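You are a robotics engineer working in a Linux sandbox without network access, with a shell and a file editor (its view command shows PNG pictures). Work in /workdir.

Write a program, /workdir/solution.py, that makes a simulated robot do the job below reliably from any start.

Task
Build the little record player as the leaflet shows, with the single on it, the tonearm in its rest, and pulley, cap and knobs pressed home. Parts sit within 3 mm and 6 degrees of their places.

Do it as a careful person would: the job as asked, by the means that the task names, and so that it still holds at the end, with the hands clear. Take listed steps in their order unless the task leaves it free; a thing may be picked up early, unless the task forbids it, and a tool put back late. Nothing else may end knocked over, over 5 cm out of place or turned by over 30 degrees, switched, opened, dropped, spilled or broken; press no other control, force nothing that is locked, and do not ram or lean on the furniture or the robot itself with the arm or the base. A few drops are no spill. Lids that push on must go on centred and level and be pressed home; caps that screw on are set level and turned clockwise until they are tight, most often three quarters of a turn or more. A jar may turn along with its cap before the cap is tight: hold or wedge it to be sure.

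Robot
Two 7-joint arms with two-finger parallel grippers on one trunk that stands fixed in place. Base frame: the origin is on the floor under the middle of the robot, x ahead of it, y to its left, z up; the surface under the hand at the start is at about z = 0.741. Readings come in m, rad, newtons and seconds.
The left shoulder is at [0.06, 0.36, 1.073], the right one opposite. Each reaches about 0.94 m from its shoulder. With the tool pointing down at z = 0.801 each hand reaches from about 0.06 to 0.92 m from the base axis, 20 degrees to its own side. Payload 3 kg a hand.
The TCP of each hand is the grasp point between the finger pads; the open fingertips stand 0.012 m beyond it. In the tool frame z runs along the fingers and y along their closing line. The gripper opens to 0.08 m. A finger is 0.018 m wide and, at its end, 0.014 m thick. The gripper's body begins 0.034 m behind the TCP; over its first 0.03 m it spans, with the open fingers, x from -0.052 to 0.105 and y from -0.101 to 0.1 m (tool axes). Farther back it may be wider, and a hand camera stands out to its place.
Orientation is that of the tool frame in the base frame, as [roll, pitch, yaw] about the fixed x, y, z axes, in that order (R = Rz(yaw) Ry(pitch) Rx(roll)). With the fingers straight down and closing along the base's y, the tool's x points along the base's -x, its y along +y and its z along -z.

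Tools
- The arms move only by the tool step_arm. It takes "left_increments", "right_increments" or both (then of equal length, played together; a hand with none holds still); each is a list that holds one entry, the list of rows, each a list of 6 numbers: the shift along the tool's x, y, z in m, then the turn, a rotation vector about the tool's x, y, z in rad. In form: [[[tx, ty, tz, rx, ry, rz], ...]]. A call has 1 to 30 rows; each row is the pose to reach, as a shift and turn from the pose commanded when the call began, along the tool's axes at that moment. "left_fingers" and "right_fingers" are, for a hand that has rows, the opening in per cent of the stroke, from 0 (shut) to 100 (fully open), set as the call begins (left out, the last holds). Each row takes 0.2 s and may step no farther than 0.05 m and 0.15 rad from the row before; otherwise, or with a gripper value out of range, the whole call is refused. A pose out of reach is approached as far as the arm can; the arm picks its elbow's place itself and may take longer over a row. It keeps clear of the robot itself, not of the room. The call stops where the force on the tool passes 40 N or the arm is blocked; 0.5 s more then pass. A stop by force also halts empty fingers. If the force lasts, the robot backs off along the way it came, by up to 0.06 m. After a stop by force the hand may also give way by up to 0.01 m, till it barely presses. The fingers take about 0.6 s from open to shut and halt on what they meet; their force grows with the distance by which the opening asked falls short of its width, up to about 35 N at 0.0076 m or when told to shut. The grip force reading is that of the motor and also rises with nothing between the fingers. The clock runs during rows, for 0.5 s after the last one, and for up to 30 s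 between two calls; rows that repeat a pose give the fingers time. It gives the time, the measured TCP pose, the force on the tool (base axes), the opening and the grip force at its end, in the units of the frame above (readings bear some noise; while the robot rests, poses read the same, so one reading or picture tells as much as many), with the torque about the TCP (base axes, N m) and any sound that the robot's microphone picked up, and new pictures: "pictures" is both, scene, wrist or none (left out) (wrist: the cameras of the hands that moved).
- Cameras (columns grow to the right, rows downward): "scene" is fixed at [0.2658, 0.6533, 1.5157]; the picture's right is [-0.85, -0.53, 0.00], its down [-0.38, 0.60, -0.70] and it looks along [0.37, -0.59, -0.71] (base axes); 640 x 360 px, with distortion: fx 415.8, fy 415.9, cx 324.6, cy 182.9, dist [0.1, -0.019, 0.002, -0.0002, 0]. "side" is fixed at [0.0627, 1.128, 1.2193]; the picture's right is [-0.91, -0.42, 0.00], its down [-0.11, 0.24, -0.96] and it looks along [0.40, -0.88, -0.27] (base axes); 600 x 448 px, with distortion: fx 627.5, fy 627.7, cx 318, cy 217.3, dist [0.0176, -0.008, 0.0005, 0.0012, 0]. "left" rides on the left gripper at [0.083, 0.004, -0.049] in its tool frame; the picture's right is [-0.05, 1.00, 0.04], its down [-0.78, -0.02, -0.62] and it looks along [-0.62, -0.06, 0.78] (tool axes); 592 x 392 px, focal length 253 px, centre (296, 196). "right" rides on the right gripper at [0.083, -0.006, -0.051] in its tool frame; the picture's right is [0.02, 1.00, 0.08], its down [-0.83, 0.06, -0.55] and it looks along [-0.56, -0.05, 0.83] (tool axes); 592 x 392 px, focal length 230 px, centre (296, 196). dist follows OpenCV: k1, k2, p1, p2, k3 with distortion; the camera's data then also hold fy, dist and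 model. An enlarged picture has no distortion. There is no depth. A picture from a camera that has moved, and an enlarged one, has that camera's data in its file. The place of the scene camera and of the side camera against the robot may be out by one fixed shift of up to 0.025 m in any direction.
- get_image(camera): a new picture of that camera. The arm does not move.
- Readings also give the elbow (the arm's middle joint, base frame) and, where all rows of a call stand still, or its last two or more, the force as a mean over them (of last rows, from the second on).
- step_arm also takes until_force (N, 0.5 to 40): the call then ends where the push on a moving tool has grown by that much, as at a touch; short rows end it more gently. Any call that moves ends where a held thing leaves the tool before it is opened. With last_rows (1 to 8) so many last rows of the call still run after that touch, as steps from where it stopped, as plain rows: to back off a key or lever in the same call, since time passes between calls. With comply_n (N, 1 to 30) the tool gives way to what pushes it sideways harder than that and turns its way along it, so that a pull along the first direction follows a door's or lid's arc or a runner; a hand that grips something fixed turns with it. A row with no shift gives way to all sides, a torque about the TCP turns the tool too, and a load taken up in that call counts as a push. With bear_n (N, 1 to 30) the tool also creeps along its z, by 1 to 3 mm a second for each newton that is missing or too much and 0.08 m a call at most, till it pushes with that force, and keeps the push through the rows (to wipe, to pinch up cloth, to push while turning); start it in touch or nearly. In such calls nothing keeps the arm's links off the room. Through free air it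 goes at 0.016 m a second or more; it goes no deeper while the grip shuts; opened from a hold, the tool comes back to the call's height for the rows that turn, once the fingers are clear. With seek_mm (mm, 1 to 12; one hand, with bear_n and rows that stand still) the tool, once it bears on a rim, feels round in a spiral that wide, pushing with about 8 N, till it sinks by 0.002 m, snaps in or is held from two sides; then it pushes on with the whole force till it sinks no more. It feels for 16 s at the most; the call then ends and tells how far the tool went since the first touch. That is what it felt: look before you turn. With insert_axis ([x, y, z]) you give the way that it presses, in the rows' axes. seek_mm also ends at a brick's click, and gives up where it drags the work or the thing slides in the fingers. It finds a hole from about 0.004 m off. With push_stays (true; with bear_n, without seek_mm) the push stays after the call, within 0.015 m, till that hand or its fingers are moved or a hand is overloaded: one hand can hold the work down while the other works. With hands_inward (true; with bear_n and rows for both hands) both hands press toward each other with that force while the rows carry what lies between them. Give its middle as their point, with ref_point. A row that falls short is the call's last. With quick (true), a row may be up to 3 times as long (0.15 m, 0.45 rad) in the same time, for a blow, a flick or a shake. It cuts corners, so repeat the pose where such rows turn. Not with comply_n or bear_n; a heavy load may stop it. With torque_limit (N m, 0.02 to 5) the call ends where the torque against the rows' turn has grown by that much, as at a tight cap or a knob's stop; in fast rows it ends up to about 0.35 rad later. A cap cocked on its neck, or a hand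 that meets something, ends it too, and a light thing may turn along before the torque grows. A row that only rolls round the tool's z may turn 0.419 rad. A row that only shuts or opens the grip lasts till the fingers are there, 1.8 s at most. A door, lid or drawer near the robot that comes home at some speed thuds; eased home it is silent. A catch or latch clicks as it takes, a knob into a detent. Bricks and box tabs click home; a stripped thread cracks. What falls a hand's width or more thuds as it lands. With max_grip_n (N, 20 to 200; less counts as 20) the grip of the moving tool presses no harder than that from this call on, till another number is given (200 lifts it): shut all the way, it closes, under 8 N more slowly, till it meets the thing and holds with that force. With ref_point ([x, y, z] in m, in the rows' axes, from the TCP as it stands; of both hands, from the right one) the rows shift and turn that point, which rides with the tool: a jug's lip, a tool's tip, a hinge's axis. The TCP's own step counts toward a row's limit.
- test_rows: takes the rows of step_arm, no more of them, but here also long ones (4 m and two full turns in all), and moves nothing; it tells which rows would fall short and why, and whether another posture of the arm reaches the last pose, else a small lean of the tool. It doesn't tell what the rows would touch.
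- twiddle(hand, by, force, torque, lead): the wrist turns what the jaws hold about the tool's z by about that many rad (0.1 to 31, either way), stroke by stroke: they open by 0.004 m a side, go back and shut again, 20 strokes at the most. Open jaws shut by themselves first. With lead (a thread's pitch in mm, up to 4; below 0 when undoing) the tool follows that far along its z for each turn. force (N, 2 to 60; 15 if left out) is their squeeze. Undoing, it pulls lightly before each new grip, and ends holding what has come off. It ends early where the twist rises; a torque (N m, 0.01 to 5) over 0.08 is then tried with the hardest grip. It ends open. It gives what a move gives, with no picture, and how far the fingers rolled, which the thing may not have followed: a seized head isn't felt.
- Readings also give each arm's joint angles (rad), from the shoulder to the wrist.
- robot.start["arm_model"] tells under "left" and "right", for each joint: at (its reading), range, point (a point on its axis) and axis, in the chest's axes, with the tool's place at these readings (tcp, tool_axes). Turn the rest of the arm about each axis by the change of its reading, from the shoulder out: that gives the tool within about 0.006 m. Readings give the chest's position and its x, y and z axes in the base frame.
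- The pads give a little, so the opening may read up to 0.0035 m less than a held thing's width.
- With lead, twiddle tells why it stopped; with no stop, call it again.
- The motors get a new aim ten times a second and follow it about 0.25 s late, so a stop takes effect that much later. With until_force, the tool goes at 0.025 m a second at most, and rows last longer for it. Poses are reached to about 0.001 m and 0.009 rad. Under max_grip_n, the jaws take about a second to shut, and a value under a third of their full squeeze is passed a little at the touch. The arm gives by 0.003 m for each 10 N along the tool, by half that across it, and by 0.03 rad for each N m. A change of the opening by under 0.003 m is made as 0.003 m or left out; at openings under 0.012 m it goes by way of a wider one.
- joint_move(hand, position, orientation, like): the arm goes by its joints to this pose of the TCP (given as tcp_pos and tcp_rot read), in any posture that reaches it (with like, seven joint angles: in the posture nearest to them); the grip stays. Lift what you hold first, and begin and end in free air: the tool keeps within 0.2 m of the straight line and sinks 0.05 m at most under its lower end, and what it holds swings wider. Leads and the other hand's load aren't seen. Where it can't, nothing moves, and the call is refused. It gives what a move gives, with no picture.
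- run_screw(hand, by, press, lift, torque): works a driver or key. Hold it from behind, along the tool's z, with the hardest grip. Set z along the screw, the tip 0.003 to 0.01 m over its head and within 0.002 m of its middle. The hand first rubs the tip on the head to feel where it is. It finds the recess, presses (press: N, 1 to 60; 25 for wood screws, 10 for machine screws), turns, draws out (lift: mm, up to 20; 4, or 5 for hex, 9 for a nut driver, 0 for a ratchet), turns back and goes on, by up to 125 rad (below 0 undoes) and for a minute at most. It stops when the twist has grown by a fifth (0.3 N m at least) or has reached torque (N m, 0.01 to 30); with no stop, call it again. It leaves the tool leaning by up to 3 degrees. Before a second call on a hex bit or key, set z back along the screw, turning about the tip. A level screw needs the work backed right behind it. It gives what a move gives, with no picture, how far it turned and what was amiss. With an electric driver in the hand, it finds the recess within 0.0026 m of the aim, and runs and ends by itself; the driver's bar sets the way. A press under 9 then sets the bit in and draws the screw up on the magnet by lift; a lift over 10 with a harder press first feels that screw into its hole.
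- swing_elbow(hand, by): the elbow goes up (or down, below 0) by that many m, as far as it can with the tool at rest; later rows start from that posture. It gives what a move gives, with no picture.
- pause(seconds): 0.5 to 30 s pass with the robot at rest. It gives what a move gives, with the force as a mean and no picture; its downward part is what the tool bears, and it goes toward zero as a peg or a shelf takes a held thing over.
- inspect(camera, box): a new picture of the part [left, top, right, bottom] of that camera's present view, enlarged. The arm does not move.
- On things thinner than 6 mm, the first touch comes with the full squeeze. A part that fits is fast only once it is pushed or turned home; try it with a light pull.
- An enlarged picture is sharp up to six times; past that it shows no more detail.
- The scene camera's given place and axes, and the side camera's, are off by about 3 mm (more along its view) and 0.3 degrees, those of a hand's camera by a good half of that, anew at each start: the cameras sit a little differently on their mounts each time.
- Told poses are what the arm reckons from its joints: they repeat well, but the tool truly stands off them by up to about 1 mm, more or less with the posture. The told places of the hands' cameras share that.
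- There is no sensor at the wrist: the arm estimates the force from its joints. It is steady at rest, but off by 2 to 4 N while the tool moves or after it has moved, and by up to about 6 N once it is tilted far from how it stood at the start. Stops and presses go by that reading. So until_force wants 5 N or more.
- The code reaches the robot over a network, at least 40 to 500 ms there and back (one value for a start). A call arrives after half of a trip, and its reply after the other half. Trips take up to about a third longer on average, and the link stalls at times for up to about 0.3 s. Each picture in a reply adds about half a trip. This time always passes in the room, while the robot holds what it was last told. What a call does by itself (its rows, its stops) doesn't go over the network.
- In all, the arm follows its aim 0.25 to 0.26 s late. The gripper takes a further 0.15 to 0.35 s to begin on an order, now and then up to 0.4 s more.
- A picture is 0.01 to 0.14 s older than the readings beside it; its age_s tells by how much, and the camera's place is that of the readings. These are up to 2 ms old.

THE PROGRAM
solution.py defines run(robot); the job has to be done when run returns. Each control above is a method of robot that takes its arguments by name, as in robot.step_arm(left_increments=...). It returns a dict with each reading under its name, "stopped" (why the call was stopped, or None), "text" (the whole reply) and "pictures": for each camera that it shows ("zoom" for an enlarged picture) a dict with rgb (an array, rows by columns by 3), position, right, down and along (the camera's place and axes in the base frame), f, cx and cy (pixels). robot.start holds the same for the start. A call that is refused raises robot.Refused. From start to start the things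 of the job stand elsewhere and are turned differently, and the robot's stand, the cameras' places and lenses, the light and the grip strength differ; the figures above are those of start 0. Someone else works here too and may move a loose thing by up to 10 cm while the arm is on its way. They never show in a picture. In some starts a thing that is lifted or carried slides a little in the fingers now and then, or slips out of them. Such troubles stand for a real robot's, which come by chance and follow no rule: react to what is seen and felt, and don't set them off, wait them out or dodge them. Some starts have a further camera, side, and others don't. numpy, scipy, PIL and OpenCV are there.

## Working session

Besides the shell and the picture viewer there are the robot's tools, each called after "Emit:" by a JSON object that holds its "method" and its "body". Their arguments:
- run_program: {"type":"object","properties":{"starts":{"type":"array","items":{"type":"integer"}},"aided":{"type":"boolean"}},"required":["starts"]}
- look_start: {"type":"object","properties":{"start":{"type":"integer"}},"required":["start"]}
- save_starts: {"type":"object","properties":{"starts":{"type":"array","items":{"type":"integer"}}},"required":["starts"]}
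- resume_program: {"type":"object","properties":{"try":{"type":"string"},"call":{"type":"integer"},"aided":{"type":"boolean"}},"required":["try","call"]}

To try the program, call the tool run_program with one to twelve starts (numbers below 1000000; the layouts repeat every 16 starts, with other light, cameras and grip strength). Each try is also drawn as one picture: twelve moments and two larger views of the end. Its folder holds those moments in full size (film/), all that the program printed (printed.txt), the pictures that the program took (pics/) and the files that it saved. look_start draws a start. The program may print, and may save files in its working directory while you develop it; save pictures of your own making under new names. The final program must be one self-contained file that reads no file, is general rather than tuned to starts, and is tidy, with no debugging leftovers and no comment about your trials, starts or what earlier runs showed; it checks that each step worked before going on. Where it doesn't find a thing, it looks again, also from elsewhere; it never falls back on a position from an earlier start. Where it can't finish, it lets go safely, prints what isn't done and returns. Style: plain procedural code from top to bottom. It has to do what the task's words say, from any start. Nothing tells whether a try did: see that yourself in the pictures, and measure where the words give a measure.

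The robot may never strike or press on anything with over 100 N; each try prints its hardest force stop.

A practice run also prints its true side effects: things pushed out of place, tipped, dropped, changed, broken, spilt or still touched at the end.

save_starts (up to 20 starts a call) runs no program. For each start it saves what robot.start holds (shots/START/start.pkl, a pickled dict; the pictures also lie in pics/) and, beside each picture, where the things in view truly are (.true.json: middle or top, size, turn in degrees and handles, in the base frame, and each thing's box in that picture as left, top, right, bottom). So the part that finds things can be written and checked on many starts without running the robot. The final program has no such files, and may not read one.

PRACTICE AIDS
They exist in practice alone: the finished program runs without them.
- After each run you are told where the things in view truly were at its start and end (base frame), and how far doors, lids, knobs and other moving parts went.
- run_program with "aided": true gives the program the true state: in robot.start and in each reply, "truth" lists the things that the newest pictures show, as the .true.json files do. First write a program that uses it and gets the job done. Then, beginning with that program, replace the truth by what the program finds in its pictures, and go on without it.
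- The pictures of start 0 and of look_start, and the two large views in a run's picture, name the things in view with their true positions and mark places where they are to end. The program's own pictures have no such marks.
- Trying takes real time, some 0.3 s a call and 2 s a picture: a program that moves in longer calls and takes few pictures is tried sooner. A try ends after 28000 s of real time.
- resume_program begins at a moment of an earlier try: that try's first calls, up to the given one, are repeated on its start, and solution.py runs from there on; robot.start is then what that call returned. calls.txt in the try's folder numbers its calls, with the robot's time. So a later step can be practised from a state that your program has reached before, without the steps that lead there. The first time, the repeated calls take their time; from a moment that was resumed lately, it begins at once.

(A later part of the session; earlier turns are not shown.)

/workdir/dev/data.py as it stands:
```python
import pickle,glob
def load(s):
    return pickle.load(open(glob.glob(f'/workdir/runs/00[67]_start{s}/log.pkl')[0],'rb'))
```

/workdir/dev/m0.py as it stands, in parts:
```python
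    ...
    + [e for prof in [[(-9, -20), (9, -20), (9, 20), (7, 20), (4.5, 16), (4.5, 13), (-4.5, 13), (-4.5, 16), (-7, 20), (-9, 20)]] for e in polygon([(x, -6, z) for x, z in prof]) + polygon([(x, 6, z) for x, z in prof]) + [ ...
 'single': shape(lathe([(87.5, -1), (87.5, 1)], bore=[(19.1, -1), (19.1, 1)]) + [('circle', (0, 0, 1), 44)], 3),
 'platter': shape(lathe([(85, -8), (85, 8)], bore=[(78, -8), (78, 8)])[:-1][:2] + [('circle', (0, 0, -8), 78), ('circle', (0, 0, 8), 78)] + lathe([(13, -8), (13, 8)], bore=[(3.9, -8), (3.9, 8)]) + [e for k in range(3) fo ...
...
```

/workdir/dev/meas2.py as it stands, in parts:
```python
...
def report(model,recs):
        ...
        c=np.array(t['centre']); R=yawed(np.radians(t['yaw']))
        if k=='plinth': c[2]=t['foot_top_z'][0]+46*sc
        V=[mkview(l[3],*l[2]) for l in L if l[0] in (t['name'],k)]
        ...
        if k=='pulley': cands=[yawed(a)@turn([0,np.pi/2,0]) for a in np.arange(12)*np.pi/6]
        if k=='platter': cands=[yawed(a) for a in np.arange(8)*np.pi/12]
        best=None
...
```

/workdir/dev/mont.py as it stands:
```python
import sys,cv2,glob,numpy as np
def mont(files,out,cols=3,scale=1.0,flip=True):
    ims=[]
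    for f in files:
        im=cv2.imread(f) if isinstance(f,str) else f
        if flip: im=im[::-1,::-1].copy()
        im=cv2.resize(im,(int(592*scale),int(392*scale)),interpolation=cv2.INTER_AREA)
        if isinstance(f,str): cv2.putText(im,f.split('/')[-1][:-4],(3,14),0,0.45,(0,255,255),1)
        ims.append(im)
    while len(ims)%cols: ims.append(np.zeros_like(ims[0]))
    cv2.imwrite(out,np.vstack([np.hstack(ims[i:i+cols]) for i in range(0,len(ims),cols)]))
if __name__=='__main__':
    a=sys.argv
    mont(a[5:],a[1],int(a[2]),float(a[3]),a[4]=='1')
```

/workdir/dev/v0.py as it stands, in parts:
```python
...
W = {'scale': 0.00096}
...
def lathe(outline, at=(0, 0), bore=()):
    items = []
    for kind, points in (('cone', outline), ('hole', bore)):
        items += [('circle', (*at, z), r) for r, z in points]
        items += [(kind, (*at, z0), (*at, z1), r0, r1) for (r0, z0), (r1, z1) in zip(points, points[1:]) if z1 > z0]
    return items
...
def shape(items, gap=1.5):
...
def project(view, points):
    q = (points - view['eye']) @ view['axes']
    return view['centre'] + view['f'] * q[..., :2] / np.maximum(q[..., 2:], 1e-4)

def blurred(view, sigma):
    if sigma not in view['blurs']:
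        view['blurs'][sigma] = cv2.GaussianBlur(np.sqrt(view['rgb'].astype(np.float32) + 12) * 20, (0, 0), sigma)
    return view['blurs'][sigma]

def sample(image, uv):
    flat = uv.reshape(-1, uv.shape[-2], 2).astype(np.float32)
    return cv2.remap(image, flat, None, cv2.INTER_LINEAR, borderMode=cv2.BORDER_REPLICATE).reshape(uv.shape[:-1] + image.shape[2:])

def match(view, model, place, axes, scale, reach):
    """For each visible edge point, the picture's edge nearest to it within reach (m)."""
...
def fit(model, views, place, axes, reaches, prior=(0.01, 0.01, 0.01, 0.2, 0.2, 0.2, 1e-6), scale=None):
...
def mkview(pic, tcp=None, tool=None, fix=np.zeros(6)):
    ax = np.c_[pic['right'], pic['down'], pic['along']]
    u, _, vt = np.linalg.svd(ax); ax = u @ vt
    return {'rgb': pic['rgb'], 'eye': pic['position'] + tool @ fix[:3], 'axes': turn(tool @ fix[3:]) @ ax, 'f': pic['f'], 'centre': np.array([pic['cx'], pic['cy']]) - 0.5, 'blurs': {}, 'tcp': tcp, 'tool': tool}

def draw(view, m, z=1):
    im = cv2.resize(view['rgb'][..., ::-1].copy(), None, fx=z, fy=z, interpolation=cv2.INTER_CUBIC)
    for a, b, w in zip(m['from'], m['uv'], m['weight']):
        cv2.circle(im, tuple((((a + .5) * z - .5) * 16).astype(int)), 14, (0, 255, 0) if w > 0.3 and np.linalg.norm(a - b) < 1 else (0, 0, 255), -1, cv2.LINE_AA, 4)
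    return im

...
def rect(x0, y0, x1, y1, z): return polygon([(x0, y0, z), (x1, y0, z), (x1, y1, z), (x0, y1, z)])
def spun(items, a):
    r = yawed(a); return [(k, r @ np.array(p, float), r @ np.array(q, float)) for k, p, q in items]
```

View /workdir/view/m.png

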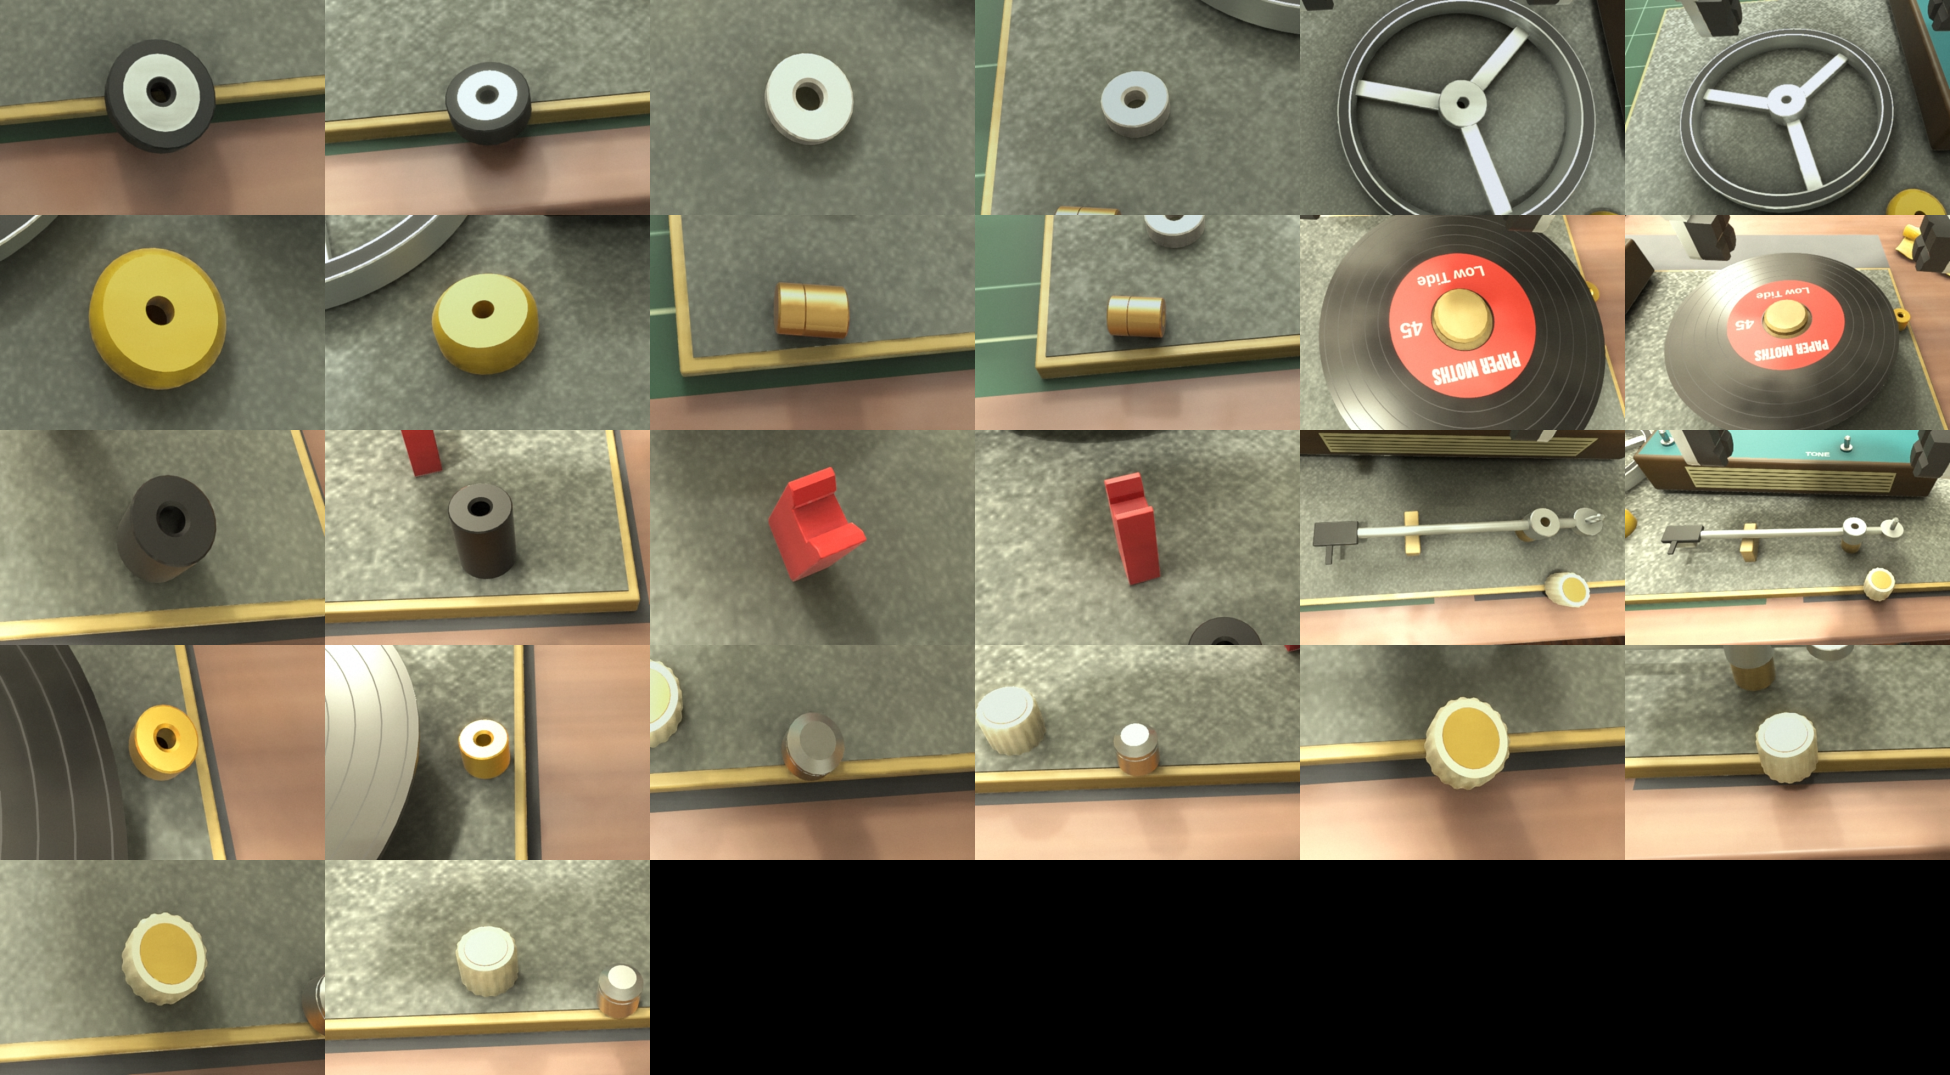

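```bash
cd /workdir; time python dev/meas2.py ring idler adaptor weight pillar knob cap pulley rest
```

```text
ring [-0.58 -0.06 -1.22]
  1 circle [0.0, 0.0, -3.4] 12 n 423 good 0.87 [ 0.   -0.01 -0.16  0.  ]
  2 circle [0.0, 0.0, 3.4] 12 n 900 good 0.91 [0.   0.01 0.07 0.01]
  3 circle [0, 0, 4] 11.4 n 846 good 0.62 [ 0.03 -0.04  0.23  0.23]
  5 cone [0.0, 0.0, -3.4] [0.0, 0.0, 3.4] 12 12 n 138 good 0.86 [ 0.01 -0.01  0.    0.  ]
  7 circle [0, 0, -4] 3.9 n 117 good 0.87 [ 0.01 -0.01  0.82  0.01]
  8 circle [0.0, 0.0, 2.9] 3.9 n 288 good 0.94 [ 0.    0.    0.12 -0.05]
  9 circle [0, 0, 4] 5 n 378 good 0.55 [-0.   -0.    0.12 -0.13]
idler [-0.34 -0.3  -1.86]
  1 circle [0.0, 0.0, -4.5] 15 n 516 good 0.84 [-0.01 -0.01 -0.09 -0.01]
  2 circle [0.0, 0.0, 4.5] 15 n 1134 good 0.64 [ 0.02  0.   -0.08 -0.03]
  3 circle [0, 0, 5] 14.5 n 1080 good 0.75 [-0.   -0.06  0.09  0.09]
  5 cone [0.0, 0.0, -4.5] [0.0, 0.0, 4.5] 15 15 n 152 good 0.87 [ 0.    0.01  0.   -0.02]
  8 circle [0.0, 0.0, 3.8] 2.9 n 216 good 0.74 [ 0.01 -0.01 -0.01 -0.07]
  9 circle [0, 0, 5] 4.1 n 306 good 0.98 [ 0.    0.03  0.14 -0.03]
  12 circle [0, 0, 5] 10.5 n 792 good 1.00 [0.01 0.01 0.14 0.05]
adaptor [-0.18 -1.28 -1.72]
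  0 circle [0.0, 0.0, -6.5] 18.5 n 561 good 0.93 [ 0.   -0.02  0.32  0.18]
  1 circle [0.0, 0.0, 3.5] 18.5 n 1296 good 0.65 [ 0.01  0.   -0.63  0.22]
  2 circle [0.0, 0.0, 6.5] 15.4 n 1152 good 0.89 [-0.    0.    0.39  0.11]
  3 cone [0.0, 0.0, -6.5] [0.0, 0.0, 3.5] 18.5 18.5 n 136 good 0.84 [0.   0.02 0.   0.17]
  6 circle [0.0, 0.0, 6.5] 3.9 n 288 good 0.98 [-0.   -0.01  0.42 -0.05]
weight [-0.04 -0.96 -1.58]
  1 circle [0.0, 0.0, -6.5] 9 n 329 good 0.86 [-0.01 -0.01  0.02  0.02]
  2 circle [0.0, 0.0, 6.5] 9 n 666 good 0.69 [ 0.01  0.01 -0.05  0.01]
  3 circle [0, 0, 7] 8.5 n 630 good 0.80 [0.   0.01 0.08 0.06]
  5 cone [0.0, 0.0, -6.5] [0.0, 0.0, 6.5] 9 9 n 260 good 0.73 [-0.02  0.    0.   -0.02]
  8 circle [0, 0, 6] 2.8 n 198 good 0.93 [ 0.01 -0.01 -0.05 -0.05]
  9 circle [0, 0, 7] 3.8 n 288 good 0.84 [ 0.01  0.    0.11 -0.04]
pillar [ 0.29  0.54 -1.53]
  1 circle [0.0, 0.0, -14.5] 11 n 395 good 0.70 [-0.01  0.01  0.04  0.  ]
  2 circle [0.0, 0.0, 14.5] 11 n 828 good 0.69 [ 0.01 -0.   -0.03 -0.02]
  3 circle [0, 0, 15] 10.5 n 792 good 0.60 [-0.01 -0.02  0.11  0.07]
  5 cone [0.0, 0.0, -14.5] [0.0, 0.0, 14.5] 11 11 n 606 good 0.63 [-0.   -0.    0.   -0.08]
  8 circle [0, 0, 14] 3.4 n 252 good 0.80 [ 0.01  0.   -0.09 -0.08]
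  9 circle [0, 0, 15] 4.4 n 324 good 0.88 [ 0.01  0.01  0.07 -0.08]
knob [ 0.39 -0.62 -0.41]
  0 circle [0, 0, -8] 10.8 n 783 good 0.51 [-0.01 -0.03  0.13  0.08]
  1 circle [0, 0, 7] 10.8 n 1600 good 0.36 [ 0.01 -0.01 -0.11  0.08]
  2 circle [0, 0, 8] 10 n 1512 good 0.61 [-0.01  0.02  0.08  0.05]
  3 cone [0, 0, -8] [0, 0, 7] 10.8 10.8 n 574 good 0.71 [ 0.02 -0.02  0.    0.19]
  5 circle [0.0, 0.0, 8.3] 7.8 n 1152 good 0.68 [-0.   -0.02 -0.05  0.01]
cap [-0.13  0.38  0.11]
  0 circle [0, 0, -8] 8 n 299 good 0.68 [-0.01 -0.01  0.32 -0.01]
  1 circle [0, 0, 5] 8 n 594 good 0.67 [ 0.01 -0.02 -0.17 -0.03]
  2 circle [0, 0, 8] 5 n 378 good 0.79 [ 0.01  0.   -0.08  0.01]
  3 cone [0, 0, -8] [0, 0, 5] 8 8 n 290 good 0.64 [ 0.    0.01  0.   -0.02]
  5 circle [0, 0, 3] 8 n 302 good 0.45 [-0.03  0.    0.06 -0.07]
pulley [ 1.59 -0.21 -0.93]
  0 circle [0.0, 0.0, -9.5] 6.3 n 271 good 0.71 [-0.   -0.02  0.01  0.17]
  1 circle [0.0, 0.0, -8.8] 7 n 265 good 0.70 [-0.14 -0.01 -0.2  -0.07]
  2 circle [0.0, 0.0, 8.8] 7 n 265 good 0.73 [-0.16 -0.    0.15 -0.06]
  3 circle [0.0, 0.0, 9.5] 6.3 n 312 good 0.75 [-0.01 -0.02  0.03  0.04]
  5 cone [0.0, 0.0, -8.8] [0.0, 0.0, 8.8] 7 7 n 432 good 0.86 [-0.01  0.    0.    0.01]
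  7 circle [0.0, 0.0, -9.5] 3.2 n 74 good 0.62 [ 0.04 -0.01  0.02 -0.08]
  12 circle [0.0, 0.0, 2.5] 7 n 241 good 0.81 [-0.04  0.02 -0.02  0.03]
rest [-1.11  0.74 -0.63]
  3 line [-9, -6, -20] [9, -6, -20] n 84 good 0.81 [-0.   -0.07 -0.03]
  4 line [9, -6, -20] [9, -6, 20] n 231 good 0.77 [-0.05  0.1   0.  ]
  8 line [4.5, -6.0, 13.0] [-4.5, -6.0, 13.0] n 102 good 0.78 [0.   0.01 0.01]
  12 line [-9, -6, 20] [-9, -6, -20] n 259 good 0.78 [0.06 0.13 0.  ]
  13 line [-9, 6, -20] [9, 6, -20] n 121 good 0.74 [ 0.    0.03 -0.24]
  14 line [9, 6, -20] [9, 6, 20] n 318 good 0.78 [-0.04 -0.02  0.  ]
  18 line [4.5, 6.0, 13.0] [-4.5, 6.0, 13.0] n 104 good 0.65 [ 0.   -0.04 -0.12]
  22 line [-9, 6, 20] [-9, 6, -20] n 298 good 0.65 [ 0.06 -0.05 -0.  ]
  23 line [-9, -6, -20] [-9, 6, -20] n 65 good 0.80 [-0.01 -0.    0.69]
  24 line [9, -6, -20] [9, 6, -20] n 72 good 0.40 [0.05 0.   0.63]
  25 line [9, -6, 20] [9, 6, 20] n 144 good 0.78 [-0.09  0.    0.02]
  26 line [7, -6, 20] [7, 6, 20] n 144 good 0.88 [-0.23 -0.   -0.01]
  27 line [4.5, -6.0, 16.0] [4.5, 6.0, 16.0] n 128 good 0.71 [-0.51  0.   -0.05]
  28 line [4.5, -6.0, 13.0] [4.5, 6.0, 13.0] n 106 good 0.30 [-0.23  0.   -0.46]
  29 line [-4.5, -6.0, 13.0] [-4.5, 6.0, 13.0] n 91 good 0.31 [-0.   -0.   -0.61]
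  30 line [-4.5, -6.0, 16.0] [-4.5, 6.0, 16.0] n 121 good 0.67 [0.51 0.   0.05]
  31 line [-7, -6, 20] [-7, 6, 20] n 144 good 0.73 [ 0.21 -0.    0.1 ]
  32 line [-9, -6, 20] [-9, 6, 20] n 144 good 0.79 [ 0.05 -0.    0.01]
real	0m4.009s
user	0m3.879s
sys	0m0.315s
```

```bash
cd /workdir; time python dev/meas2.py platter single tonearm plinth | cut -c1-120
```

```text
platter [-0.36 -0.05 -1.55]
  0 circle [0, 0, -8] 85 n 1187 good 0.27 [-0.14 -0.09  0.06 -0.03]
  1 circle [0, 0, 8] 85 n 1163 good 0.65 [-0.   -0.07 -0.09 -0.  ]
  2 circle [0, 0, -8] 78 n 1235 good 0.34 [-0.03  0.11  0.03 -0.16]
  3 circle [0, 0, 8] 78 n 1214 good 0.52 [-0.15  0.06  0.17 -0.27]
  4 circle [0, 0, -8] 13 n 228 good 0.34 [-0.07  0.11  0.14  0.  ]
  5 circle [0, 0, 8] 13 n 486 good 0.10 [0.24 0.13 0.19 0.38]
  6 cone [0, 0, -8] [0, 0, 8] 13 13 n 136 good 0.16 [0.09 0.06 0.   0.16]
  8 circle [0, 0, 8] 3.9 n 144 good 0.47 [-0.08  0.05  0.34  0.04]
  10 line [13.0, -5.0, -2.0] [78.0, -5.0, -2.0] n 383 good 0.25 [ 0.   -0.32 -0.12]
  11 line [78.0, 5.0, -2.0] [13.0, 5.0, -2.0] n 390 good 0.36 [0.   0.09 0.02]
  12 line [-2.2, 13.8, -2.0] [-34.7, 70.0, -2.0] n 384 good 0.38 [ 0.03  0.02 -0.29]
  13 line [-43.3, 65.0, -2.0] [-10.8, 8.8, -2.0] n 385 good 0.25 [-0.1  -0.06  0.31]
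  14 line [-10.8, -8.8, -2.0] [-43.3, -65.1, -2.0] n 388 good 0.25 [-0.11  0.06 -0.01]
  15 line [-34.7, -70.1, -2.0] [-2.2, -13.8, -2.0] n 378 good 0.35 [-0.02  0.01  0.13]
single [-0.09 -0.34 -0.17]
  0 circle [0, 0, -1] 87.5 n 94 good 0.56 [ 0.06  0.13  0.17 -0.18]
  1 circle [0, 0, 1] 87.5 n 985 good 0.50 [-0.   -0.05 -0.1  -0.03]
  3 circle [0, 0, -1] 19.1 n 443 good 0.50 [ 0.02 -0.01  0.05  0.07]
  4 circle [0, 0, 1] 19.1 n 720 good 0.57 [-0.04 -0.05  0.05  0.05]
  6 circle [0, 0, 1] 44 n 1291 good 0.34 [-0.02 -0.01 -0.06  0.35]
tonearm [-1.28  0.81  0.69]
  0 circle [0, 0, -7] 9.5 n 316 good 0.65 [-0.11  0.24 -0.08  0.41]
  1 circle [0, 0, 7] 9.5 n 702 good 0.75 [-0.08  0.07 -0.47  0.26]
  2 cone [0, 0, -7] [0, 0, 7] 9.5 9.5 n 276 good 0.57 [-0.09 -0.08  0.    0.19]
  4 circle [0, 0, 7] 3.4 n 252 good 0.81 [-0.05  0.11 -0.41 -0.2 ]
  6 circle [0, 33, -3] 9 n 266 good 0.40 [ 0.22 -0.3  -0.51  0.06]
  7 circle [0, 33, 3] 9 n 608 good 0.60 [-0.01 -0.07 -0.05  0.61]
  8 circle [0, 33, 3] 2.5 n 99 good 0.71 [-0.08  0.14 -0.09 -0.02]
  9 circle [0, 33, 14] 2.5 n 180 good 0.66 [-0.03  0.03 -0.31 -0.07]
  10 circle [0, 33, 15] 1.5 n 144 good 0.68 [-0.07 -0.03 -0.11 -0.  ]
  11 cone [0, 33, -3] [0, 33, 3] 9 9 n 126 good 0.60 [-0.02 -0.16 -0.    0.51]
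  12 cone [0, 33, 3] [0, 33, 14] 2.5 2.5 n 252 good 0.73 [ 0.01  0.14 -0.   -0.06]
  14 cone [0, -127, 0] [0.0, -9.5, 0.0] 3 3 n 1440 good 0.81 [ 0.   -0.   -0.39  0.33]
  15 cone [0.0, 9.5, 0.0] [0, 24, 0] 3 3 n 314 good 0.69 [-0.02  0.    0.07  0.26]
  18 line [7.5, -155.0, -1.0] [7.5, -127.0, -1.0] n 342 good 0.85 [0.17 0.   0.46]
  19 line [7.5, -127.0, -1.0] [-7.5, -127.0, -1.0] n 99 good 0.62 [-0.    0.19  0.5 ]
  21 line [-7.5, -155.0, 3.0] [7.5, -155.0, 3.0] n 180 good 0.61 [ 0.   -0.    0.08]
  22 line [7.5, -155.0, 3.0] [7.5, -127.0, 3.0] n 342 good 0.88 [-0.16  0.   -0.57]
  23 line [7.5, -127.0, 3.0] [-7.5, -127.0, 3.0] n 180 good 0.49 [-0.    0.26 -0.02]
  24 line [-7.5, -127.0, 3.0] [-7.5, -155.0, 3.0] n 342 good 0.73 [-0.12 -0.   -0.14]
  29 line [7.5, -146.5, 3.0] [19.5, -146.5, 3.0] n 144 good 0.61 [0.   0.26 0.15]
  31 line [19.5, -142.5, 3.0] [7.5, -142.5, 3.0] n 144 good 0.54 [-0.    0.02  0.14]
plinth [ 0.02  0.63 -0.33]
  0 line [-140, -105, 0] [140, -105, 0] n 710 good 0.69 [-0.   -0.14  0.13]
  1 line [140, -105, 0] [140, 105, 0] n 716 good 0.70 [ 0.31  0.   -0.16]
  2 line [140, 105, 0] [-140, 105, 0] n 720 good 0.65 [ 0.   -0.02 -0.02]
  3 line [-140, 105, 0] [-140, -105, 0] n 719 good 0.77 [-0.03 -0.    0.11]
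  4 circle [-40, 0, 0] 26 n 1237 good 0.61 [ 0.28 -0.12 -0.18 -0.83]
  5 circle [-40, 0, 0] 3.5 n 140 good 0.68 [ 0.16 -0.09 -0.1  -0.36]
  6 circle [-40.0, 0.0, 37.1] 3.5 n 252 good 0.50 [ 0.   -0.04 -0.06 -0.21]
  7 circle [-40, 0, 39] 1.6 n 144 good 0.54 [ 0.08  0.05  0.12 -0.  ]
  8 cone [-40, 0, 0] [-40.0, 0.0, 37.1] 3.5 3.5 n 900 good 0.67 [-0.    0.12 -0.   -0.34]
  10 circle [106, 66, 0] 3 n 117 good 0.61 [-0.27 -0.13 -0.21 -0.14]
  11 circle [106.0, 66.0, 51.8] 3 n 177 good 0.46 [ 0.04 -0.13 -0.26 -0.24]
  12 circle [106, 66, 53] 1.8 n 144 good 0.41 [-0.27 -0.02 -0.13 -0.18]
  13 cone [106, 66, 0] [106.0, 66.0, 51.8] 3 3 n 1260 good 0.79 [-0.21 -0.03  0.   -0.3 ]
  15 circle [32, 72, 0] 6 n 246 good 0.68 [-0.03 -0.15 -0.2  -0.11]
  16 circle [32, 72, 8] 6 n 393 good 0.67 [ 0.01 -0.11 -0.19 -0.09]
  17 circle [32, 72, 8] 2.5 n 104 good 0.64 [ 0.22  0.   -0.02 -0.48]
  18 circle [32, 72, 20] 2.5 n 166 good 0.58 [-0.05  0.02 -0.13 -0.46]
  19 circle [32, 72, 21] 1.5 n 144 good 0.57 [ 0.05 -0.06 -0.09  0.02]
  20 cone [32, 72, 0] [32, 72, 8] 6 6 n 180 good 0.69 [ 0.04  0.06  0.   -0.28]
  21 cone [32, 72, 8] [32, 72, 20] 2.5 2.5 n 288 good 0.77 [ 0.07  0.04  0.   -0.48]
  23 circle [54.6, 74.7, 0.0] 4.5 n 176 good 0.66 [-0.02  0.13  0.08 -0.08]
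  24 circle [54.6, 74.7, 3.0] 4.5 n 279 good 0.70 [0.27 0.06 0.01 0.16]
  25 circle [54.6, 74.7, 3.0] 2 n 84 good 0.54 [ 0.25 -0.01 -0.07 -0.18]
  26 circle [54.6, 74.7, 13.1] 2 n 138 good 0.63 [ 0.12  0.09  0.05 -0.48]
  27 circle [54.6, 74.7, 14.0] 1.1 n 144 good 0.62 [ 0.07 -0.05 -0.12  0.08]
  28 cone [54.6, 74.7, 0.0] [54.6, 74.7, 3.0] 4.5 4.5 n 72 good 0.74 [ 0.2   0.12  0.   -0.1 ]
  29 cone [54.6, 74.7, 3.0] [54.6, 74.7, 13.1] 2 2 n 252 good 0.90 [ 0.46  0.3  -0.   -0.44]
  31 circle [52, -86, 0] 5.5 n 220 good 0.60 [ 0.3   0.33  0.11 -0.02]
  32 circle [52, -86, 2] 5.5 n 355 good 0.61 [ 0.23  0.19 -0.2   0.21]
  33 circle [52, -86, 2] 3 n 118 good 0.55 [ 0.21 -0.13 -0.05 -0.08]
  34 circle [52.0, -86.0, 11.8] 3 n 216 good 0.53 [-0.04 -0.17 -0.25 -0.35]
  35 circle [52, -86, 13] 1.8 n 144 good 0.61 [ 0.18 -0.01 -0.18 -0.08]
  37 cone [52, -86, 2] [52.0, -86.0, 11.8] 3 3 n 252 good 0.55 [-0.09  0.15 -0.   -0.11]
  39 circle [-120, -86, 0] 5.5 n 222 good 0.57 [ 0.32  0.22 -0.2  -0.17]
  40 circle [-120, -86, 2] 5.5 n 344 good 0.59 [0.27 0.08 0.32 0.17]
  41 circle [-120, -86, 2] 3 n 125 good 0.47 [ 0.02  0.13  0.3  -0.3 ]
  42 circle [-120.0, -86.0, 11.8] 3 n 216 good 0.47 [ 0.27 -0.17 -0.16 -0.29]
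  43 circle [-120, -86, 13] 1.8 n 144 good 0.55 [ 0.37 -0.1  -0.01 -0.05]
  45 cone [-120, -86, 2] [-120.0, -86.0, 11.8] 3 3 n 252 good 0.54 [ 0.19 -0.03  0.   -0.18]
  48 line [93.5, -33.5, 0.0] [118.5, -33.5, 0.0] n 306 good 0.48 [-0.   -0.37 -0.31]
  51 line [93.5, -14.5, 0.0] [93.5, -33.5, 0.0] n 234 good 0.67 [-0.08  0.   -0.54]
  52 line [93.5, -33.5, 9.0] [118.5, -33.5, 9.0] n 306 good 0.57 [-0.    0.13  0.05]
  53 line [118.5, -33.5, 9.0] [118.5, -14.5, 9.0] n 234 good 0.31 [-0.55 -0.    0.23]
  54 line [118.5, -14.5, 9.0] [93.5, -14.5, 9.0] n 306 good 0.35 [-0.   -0.42 -0.36]
  55 line [93.5, -14.5, 9.0] [93.5, -33.5, 9.0] n 234 good 0.48 [-0.32 -0.    0.11]
  56 line [93.5, -33.5, 0.0] [93.5, -33.5, 9.0] n 108 good 0.49 [-0.17 -0.14 -0.  ]
  57 line [118.5, -33.5, 0.0] [118.5, -33.5, 9.0] n 108 good 0.66 [-0.35  0.21 -0.  ]
  59 line [93.5, -14.5, 0.0] [93.5, -14.5, 9.0] n 108 good 0.65 [ 0.22 -0.47  0.  ]
  60 line [96.5, -30.5, 9.0] [115.5, -30.5, 9.0] n 234 good 0.39 [ 0.   -0.13 -0.12]
  61 line [115.5, -30.5, 9.0] [115.5, -17.5, 9.0] n 162 good 0.46 [-0.31  0.    0.38]
  62 line [115.5, -17.5, 9.0] [96.5, -17.5, 9.0] n 234 good 0.74 [-0.   -0.2  -0.12]
  63 line [96.5, -17.5, 9.0] [96.5, -30.5, 9.0] n 162 good 0.43 [-0.37  0.   -0.27]
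real	0m3.299s
user	0m3.410s
sys	0m0.092s
```

View /workdir/view/m.png

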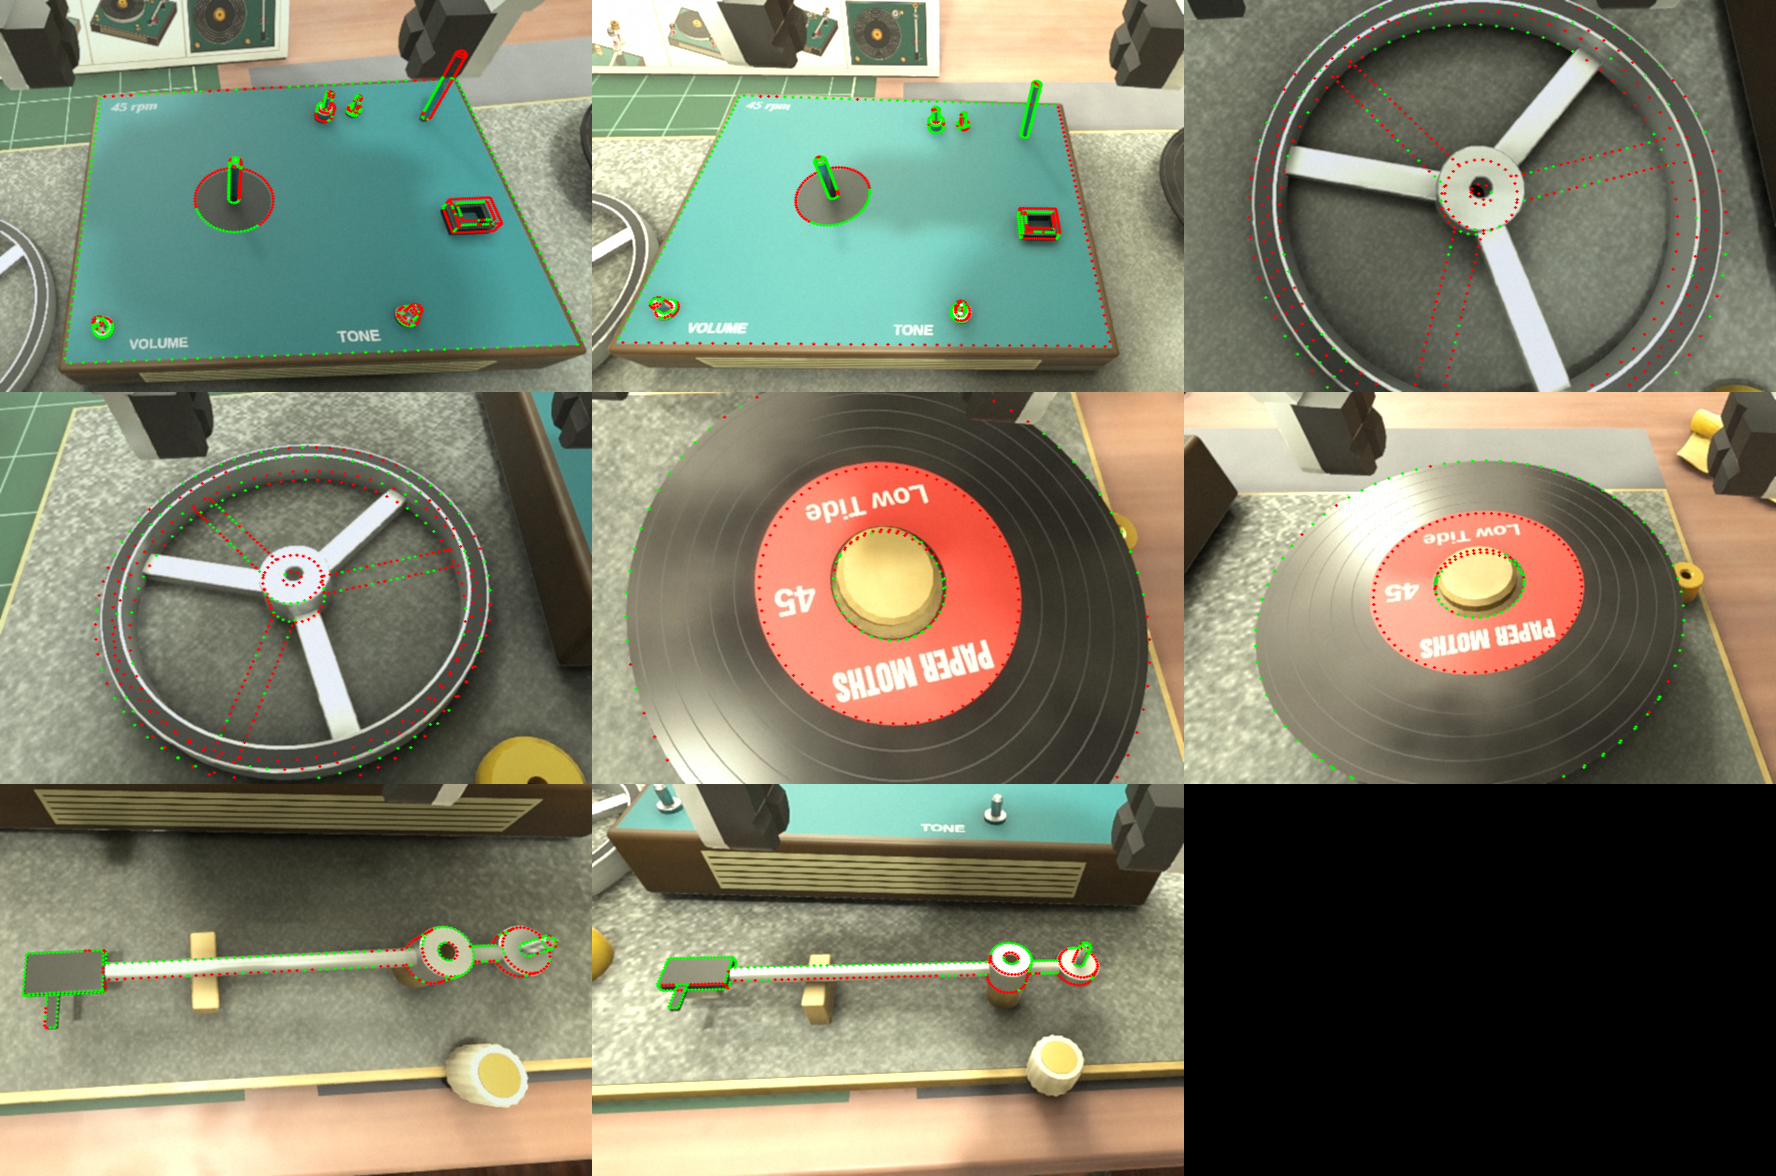

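```bash
cd /workdir; cat > dev/meas3.py <<'E'
from m0 import *
from data import load
from mont import mont
# edge energy over (r,z) for circles about the platter's true axis
rs=np.arange(2,90,0.2); zs=np.arange(-10,11,0.25); E=np.zeros((len(zs),len(rs)))
a=np.arange(90)*2*np.pi/90
hub=shape([('circle',(0,0,8),3.85),('circle',(0,0,8),14)])
ims=[]
for s in (97,100,101,102,103,104,105,108,109):
    T,L=load(s); sc=T[0]['size'][0]/290*0.5+[t for t in T if 'board' in t['name']][0]['size'][0]/820*0.5; W['scale']=sc
    t=[t for t in T if 'platter' in t['name']][0]; c=np.array(t['centre'])
    V=[mkview(l[3],*l[2]) for l in L if l[0]==t['name']]
    c1,R,_,f=fit(hub,V,c,np.eye(3),[0.004,0.003,0.002,0.001,0.001],(.01,.01,.004,1e-5,1e-5,1e-5,1e-6)); print(((c1-c)*1000).round(1))
    for v in V:
        P=c1+sc*np.stack(np.broadcast_arrays(rs[None,None,:]*np.cos(a)[None,:,None],rs[None,None,:]*np.sin(a)[None,:,None],zs[:,None,None]),-1)
        I=sample(blurred(v,0.8),project(v,P)).mean(-1)
        E+=np.gradient(I,axis=2).mean(1)
from scipy.ndimage import maximum_filter
A=abs(E); i,j=np.nonzero((A==maximum_filter(A,(9,5)))&(A>A.max()*0.1))
for p,q in zip(i,j): print(round(rs[q],1),zs[p],round(E[p,q]))
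E
python dev/meas3.py
```

```text
[ 0.5 -0.2  2.5]
[-0.8 -1.1  3.1]
[-0.1 -0.4  4.1]
[-0.8 -0.5  3.1]
[-0.1 -1.   2.3]
[-2.6  0.2  2.9]
[-0.2  0.8 -0.1]
[-3.3  0.4  2.5]
[-4.6 -0.9  3.8]
2.0 -10.0 -29
71.8 -10.0 -24
11.6 -8.75 -27
6.8 -8.0 -26
76.2 -8.0 21
69.6 -6.5 -20
2.0 -3.25 34
82.2 -2.5 -18
80.4 -2.25 22
72.4 -1.5 36
84.6 -0.5 -23
82.8 1.0 -30
88.6 1.0 18
82.0 6.0 53
73.8 6.25 70
83.8 7.0 -35
3.0 7.5 172
16.2 7.5 -95
14.2 7.75 -96
76.0 7.75 -75
84.0 9.25 -33
73.2 10.75 21
80.8 10.75 31
```

```bash
cd /workdir; sed -i "s/(0,0,8),14)/(0,0,8),15)/" dev/meas3.py; python dev/meas3.py
```

```text
[ 1.4  0.1 -0.1]
[ 0.5 -2.4  2.6]
[ 1.5 -0.6  1.3]
[0.2 0.2 3.1]
[ 0.5 -0.6 -0.2]
[-1.4 -0.3  1.1]
[ 1.5  0.5 -2.5]
[-1.8  0.1  0.1]
[-2.2 -1.1  0.9]
73.4 -1.0 37
15.6 7.25 -188
75.0 7.25 187
82.8 7.25 141
84.4 7.25 -76
4.0 7.5 318
76.6 7.5 -165
```

```bash
cd /workdir; python - <<'E'
s=open('dev/m0.py').read()
import re
a=s.index(" 'platter':"); b=s.index(" 'plinth':")
s=s[:a]+" 'platter': shape(lathe([(85, -8), (85, 8)], bore=[(75.3, -8), (75.3, 8)])[:2] + [('circle', (0, 0, 8), r) for r in (83.2,77,75.3)] + [('circle', (0, 0, -8), 75.3)] + lathe([(15.7, -8), (15.7, 8)], bore=[(3.9, -8), (3.9, 8)]) + [e for k in range(3) for e in spun(rect(16, -5, 75, 5, -2)[::2], k * 2.0944)], 3),\n"+s[b:]
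s=s.replace("(0, 0, 1), 44)","(0, 0, 1), 45)")
open('dev/m0.py','w').write(s)
E
python dev/meas2.py platter single| cut -c1-120
```

```text
platter [-0.34 -0.99 -1.04]
  0 circle [0, 0, -8] 85 n 1193 good 0.28 [-0.05 -0.17  0.62 -0.29]
  1 circle [0, 0, 8] 85 n 1164 good 0.78 [-0.1   0.07  0.19 -0.44]
  2 circle [0, 0, 8] 83.2 n 1175 good 0.87 [-0.01  0.01 -0.2   0.17]
  3 circle [0, 0, 8] 77 n 1217 good 0.90 [-0.01 -0.07  0.17 -0.16]
  4 circle [0, 0, 8] 75.3 n 1224 good 0.85 [-0.01 -0.03 -0.23  0.13]
  5 circle [0, 0, -8] 75.3 n 1247 good 0.57 [ 0.05 -0.06  0.32  0.11]
  6 circle [0, 0, -8] 15.7 n 262 good 0.55 [ 0.02  0.15  0.26 -0.09]
  7 circle [0, 0, 8] 15.7 n 576 good 0.84 [ 0.02 -0.   -0.04  0.01]
  8 cone [0, 0, -8] [0, 0, 8] 15.7 15.7 n 134 good 0.65 [ 0.06 -0.15 -0.   -0.06]
  10 circle [0, 0, 8] 3.9 n 144 good 0.93 [ 0.01  0.01 -0.06 -0.  ]
  12 line [16.0, -5.0, -2.0] [75.0, -5.0, -2.0] n 352 good 0.60 [ 0.   -0.22 -0.09]
  13 line [75.0, 5.0, -2.0] [16.0, 5.0, -2.0] n 358 good 0.23 [ 0.    0.19 -0.39]
  14 line [-3.7, 16.4, -2.0] [-33.2, 67.5, -2.0] n 348 good 0.44 [ 0.05  0.03 -0.24]
  15 line [-41.8, 62.5, -2.0] [-12.3, 11.4, -2.0] n 351 good 0.33 [0.   0.   0.31]
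  16 line [-12.3, -11.4, -2.0] [-41.8, -62.5, -2.0] n 343 good 0.48 [-0.18  0.1  -0.3 ]
  17 line [-33.2, -67.5, -2.0] [-3.7, -16.4, -2.0] n 338 good 0.30 [ 0.16 -0.09  0.06]
single [ 0.31 -0.88 -1.24]
  0 circle [0, 0, -1] 87.5 n 97 good 0.73 [-0.04  0.04  0.02 -0.12]
  1 circle [0, 0, 1] 87.5 n 989 good 0.73 [-0.1   0.03 -0.12 -0.19]
  3 circle [0, 0, -1] 19.1 n 443 good 0.55 [-0.11 -0.01 -0.07  0.02]
  4 circle [0, 0, 1] 19.1 n 720 good 0.68 [-0.08 -0.06  0.14  0.12]
  6 circle [0, 0, 1] 45 n 1289 good 0.96 [ 0.01 -0.04  0.16  0.09]
```

View /workdir/view/m.png

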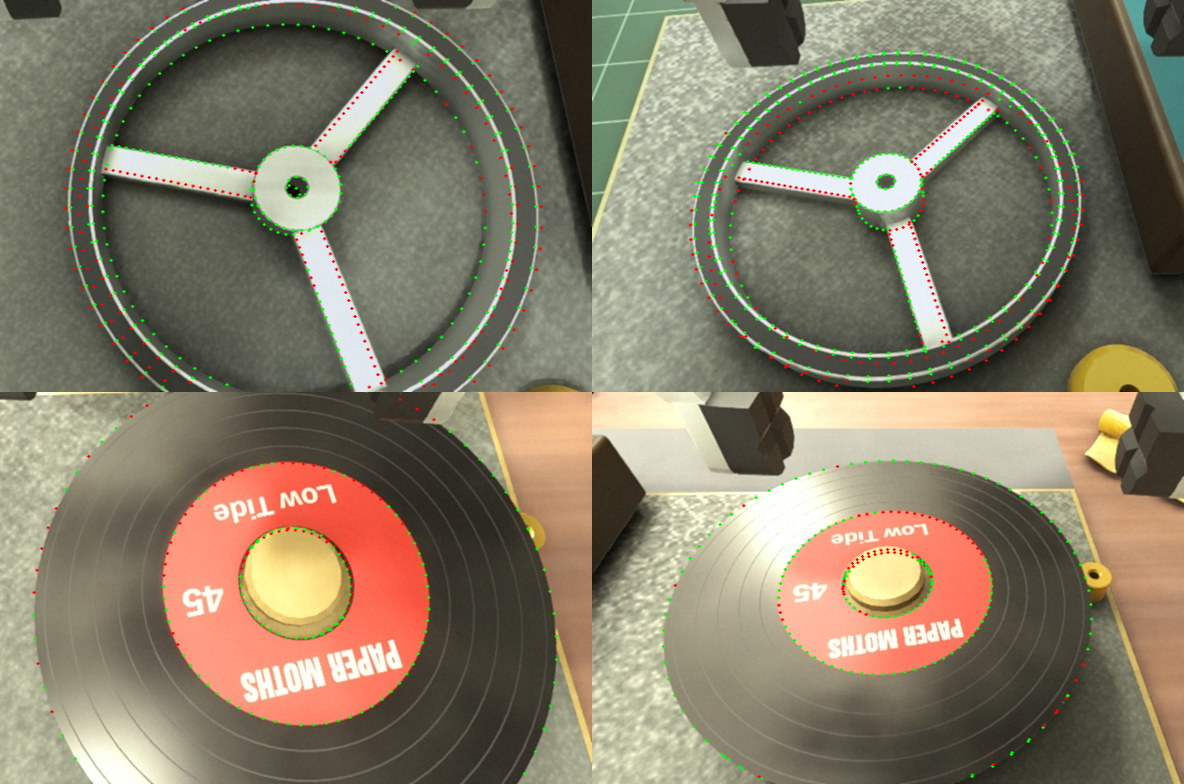

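```bash
cd /workdir; cat > dev/pads.py <<'E'
from m0 import *
from data import load
from mont import mont
from meas2 import report
def side(s):
    P=lambda x,y,z:(x,s*(40+y),z)
    return [('line',P(8.75,1.5,12),P(8.75,9.6,12)),('line',P(8.75,9.6,11),P(8.75,9.6,-6)),('line',P(8.75,2,-6.5),P(8.75,9.6,-6.5)),('line',P(8,9.6,-6.5),P(-8,9.6,-6.5)),
            ('line',P(8.75,14.5,11),P(8.75,14.5,-6)),('line',P(-8.75,2.5,-6.5),P(-8.75,9,-6.5))]
PADS=shape(side(1)+side(-1),0.8)
W['scale']=0.001
ims=[];recs=[]
for s in range(97,112):
    T,L=load(s)
    for h in('left','right'):
        V=[mkview(l[3],*l[2]) for l in L if l[0]=='pads' and l[1]==h][:1]
        v=V[0]
        c,R,_,f=fit(PADS,V,v['tcp'],v['tool'],[0.003,0.002,0.0015,0.001,0.0006],(.002,.002,.002,.003,.003,.003,1e-6))
        m=match(v,PADS,c,R,0.001,0.001); recs.append((v,m,c,R,0.001)); v['blurs']={}
        v['d']=np.r_[v['tool'].T@(c-v['tcp'])*1000,(m['weight']*(abs(m['shift'])<1.2)).mean()]
        if s in(97,101): ims.append(draw(v,m,2))
D=np.array([r[0]['d'] for r in recs]); print(D.round(2)[:12],D.mean(0),D.std(0))
report(PADS,recs)
mont(ims,'view/m.png',2,1.6)
E
python dev/pads.py
```

```text
[[-2.79 -0.28  0.53  0.52]
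 [-1.93 -0.33  2.11  0.61]
 [ 0.46  0.53  2.67  0.6 ]
 [-1.97 -1.25  2.96  0.61]
 [-0.83 -0.78  1.56  0.58]
 [ 0.14 -1.69  1.64  0.57]
 [-1.73 -1.05  1.54  0.6 ]
 [-2.08 -1.04  0.27  0.53]
 [-2.67  0.28  3.    0.62]
 [-0.01  0.12  2.21  0.61]
 [-0.89 -0.16  0.39  0.59]
 [-1.79 -1.07  2.87  0.6 ]] [-0.6373825  -0.29512124  1.20080165  0.56982792] [1.50849948 0.86676621 1.06701758 0.05612265]
  0 line [8.8, 41.5, 12.0] [8.8, 49.6, 12.0] n 300 good 0.32 [ 0.06  0.   -0.03]
  1 line [8.8, 49.6, 11.0] [8.8, 49.6, -6.0] n 630 good 0.84 [ 0.02 -0.05 -0.  ]
  2 line [8.8, 42.0, -6.5] [8.8, 49.6, -6.5] n 300 good 0.40 [-0.37  0.   -0.57]
  3 line [8.0, 49.6, -6.5] [-8.0, 49.6, -6.5] n 600 good 0.61 [ 0.   -0.16 -0.14]
  4 line [8.8, 54.5, 11.0] [8.8, 54.5, -6.0] n 621 good 0.78 [-0.15  0.15  0.  ]
  5 line [-8.8, 42.5, -6.5] [-8.8, 49.0, -6.5] n 240 good 0.32 [-0.35  0.   -0.71]
  6 line [8.8, -41.5, 12.0] [8.8, -49.6, 12.0] n 300 good 0.26 [ 0.03 -0.   -0.06]
  7 line [8.8, -49.6, 11.0] [8.8, -49.6, -6.0] n 630 good 0.81 [-0.02  0.02 -0.  ]
  8 line [8.8, -42.0, -6.5] [8.8, -49.6, -6.5] n 300 good 0.20 [-0.32  0.   -0.55]
  9 line [8.0, -49.6, -6.5] [-8.0, -49.6, -6.5] n 600 good 0.61 [-0.    0.01 -0.01]
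  10 line [8.8, -54.5, 11.0] [8.8, -54.5, -6.0] n 619 good 0.76 [-0.18 -0.15  0.  ]
  11 line [-8.8, -42.5, -6.5] [-8.8, -49.0, -6.5] n 240 good 0.48 [-0.41 -0.   -0.72]
```

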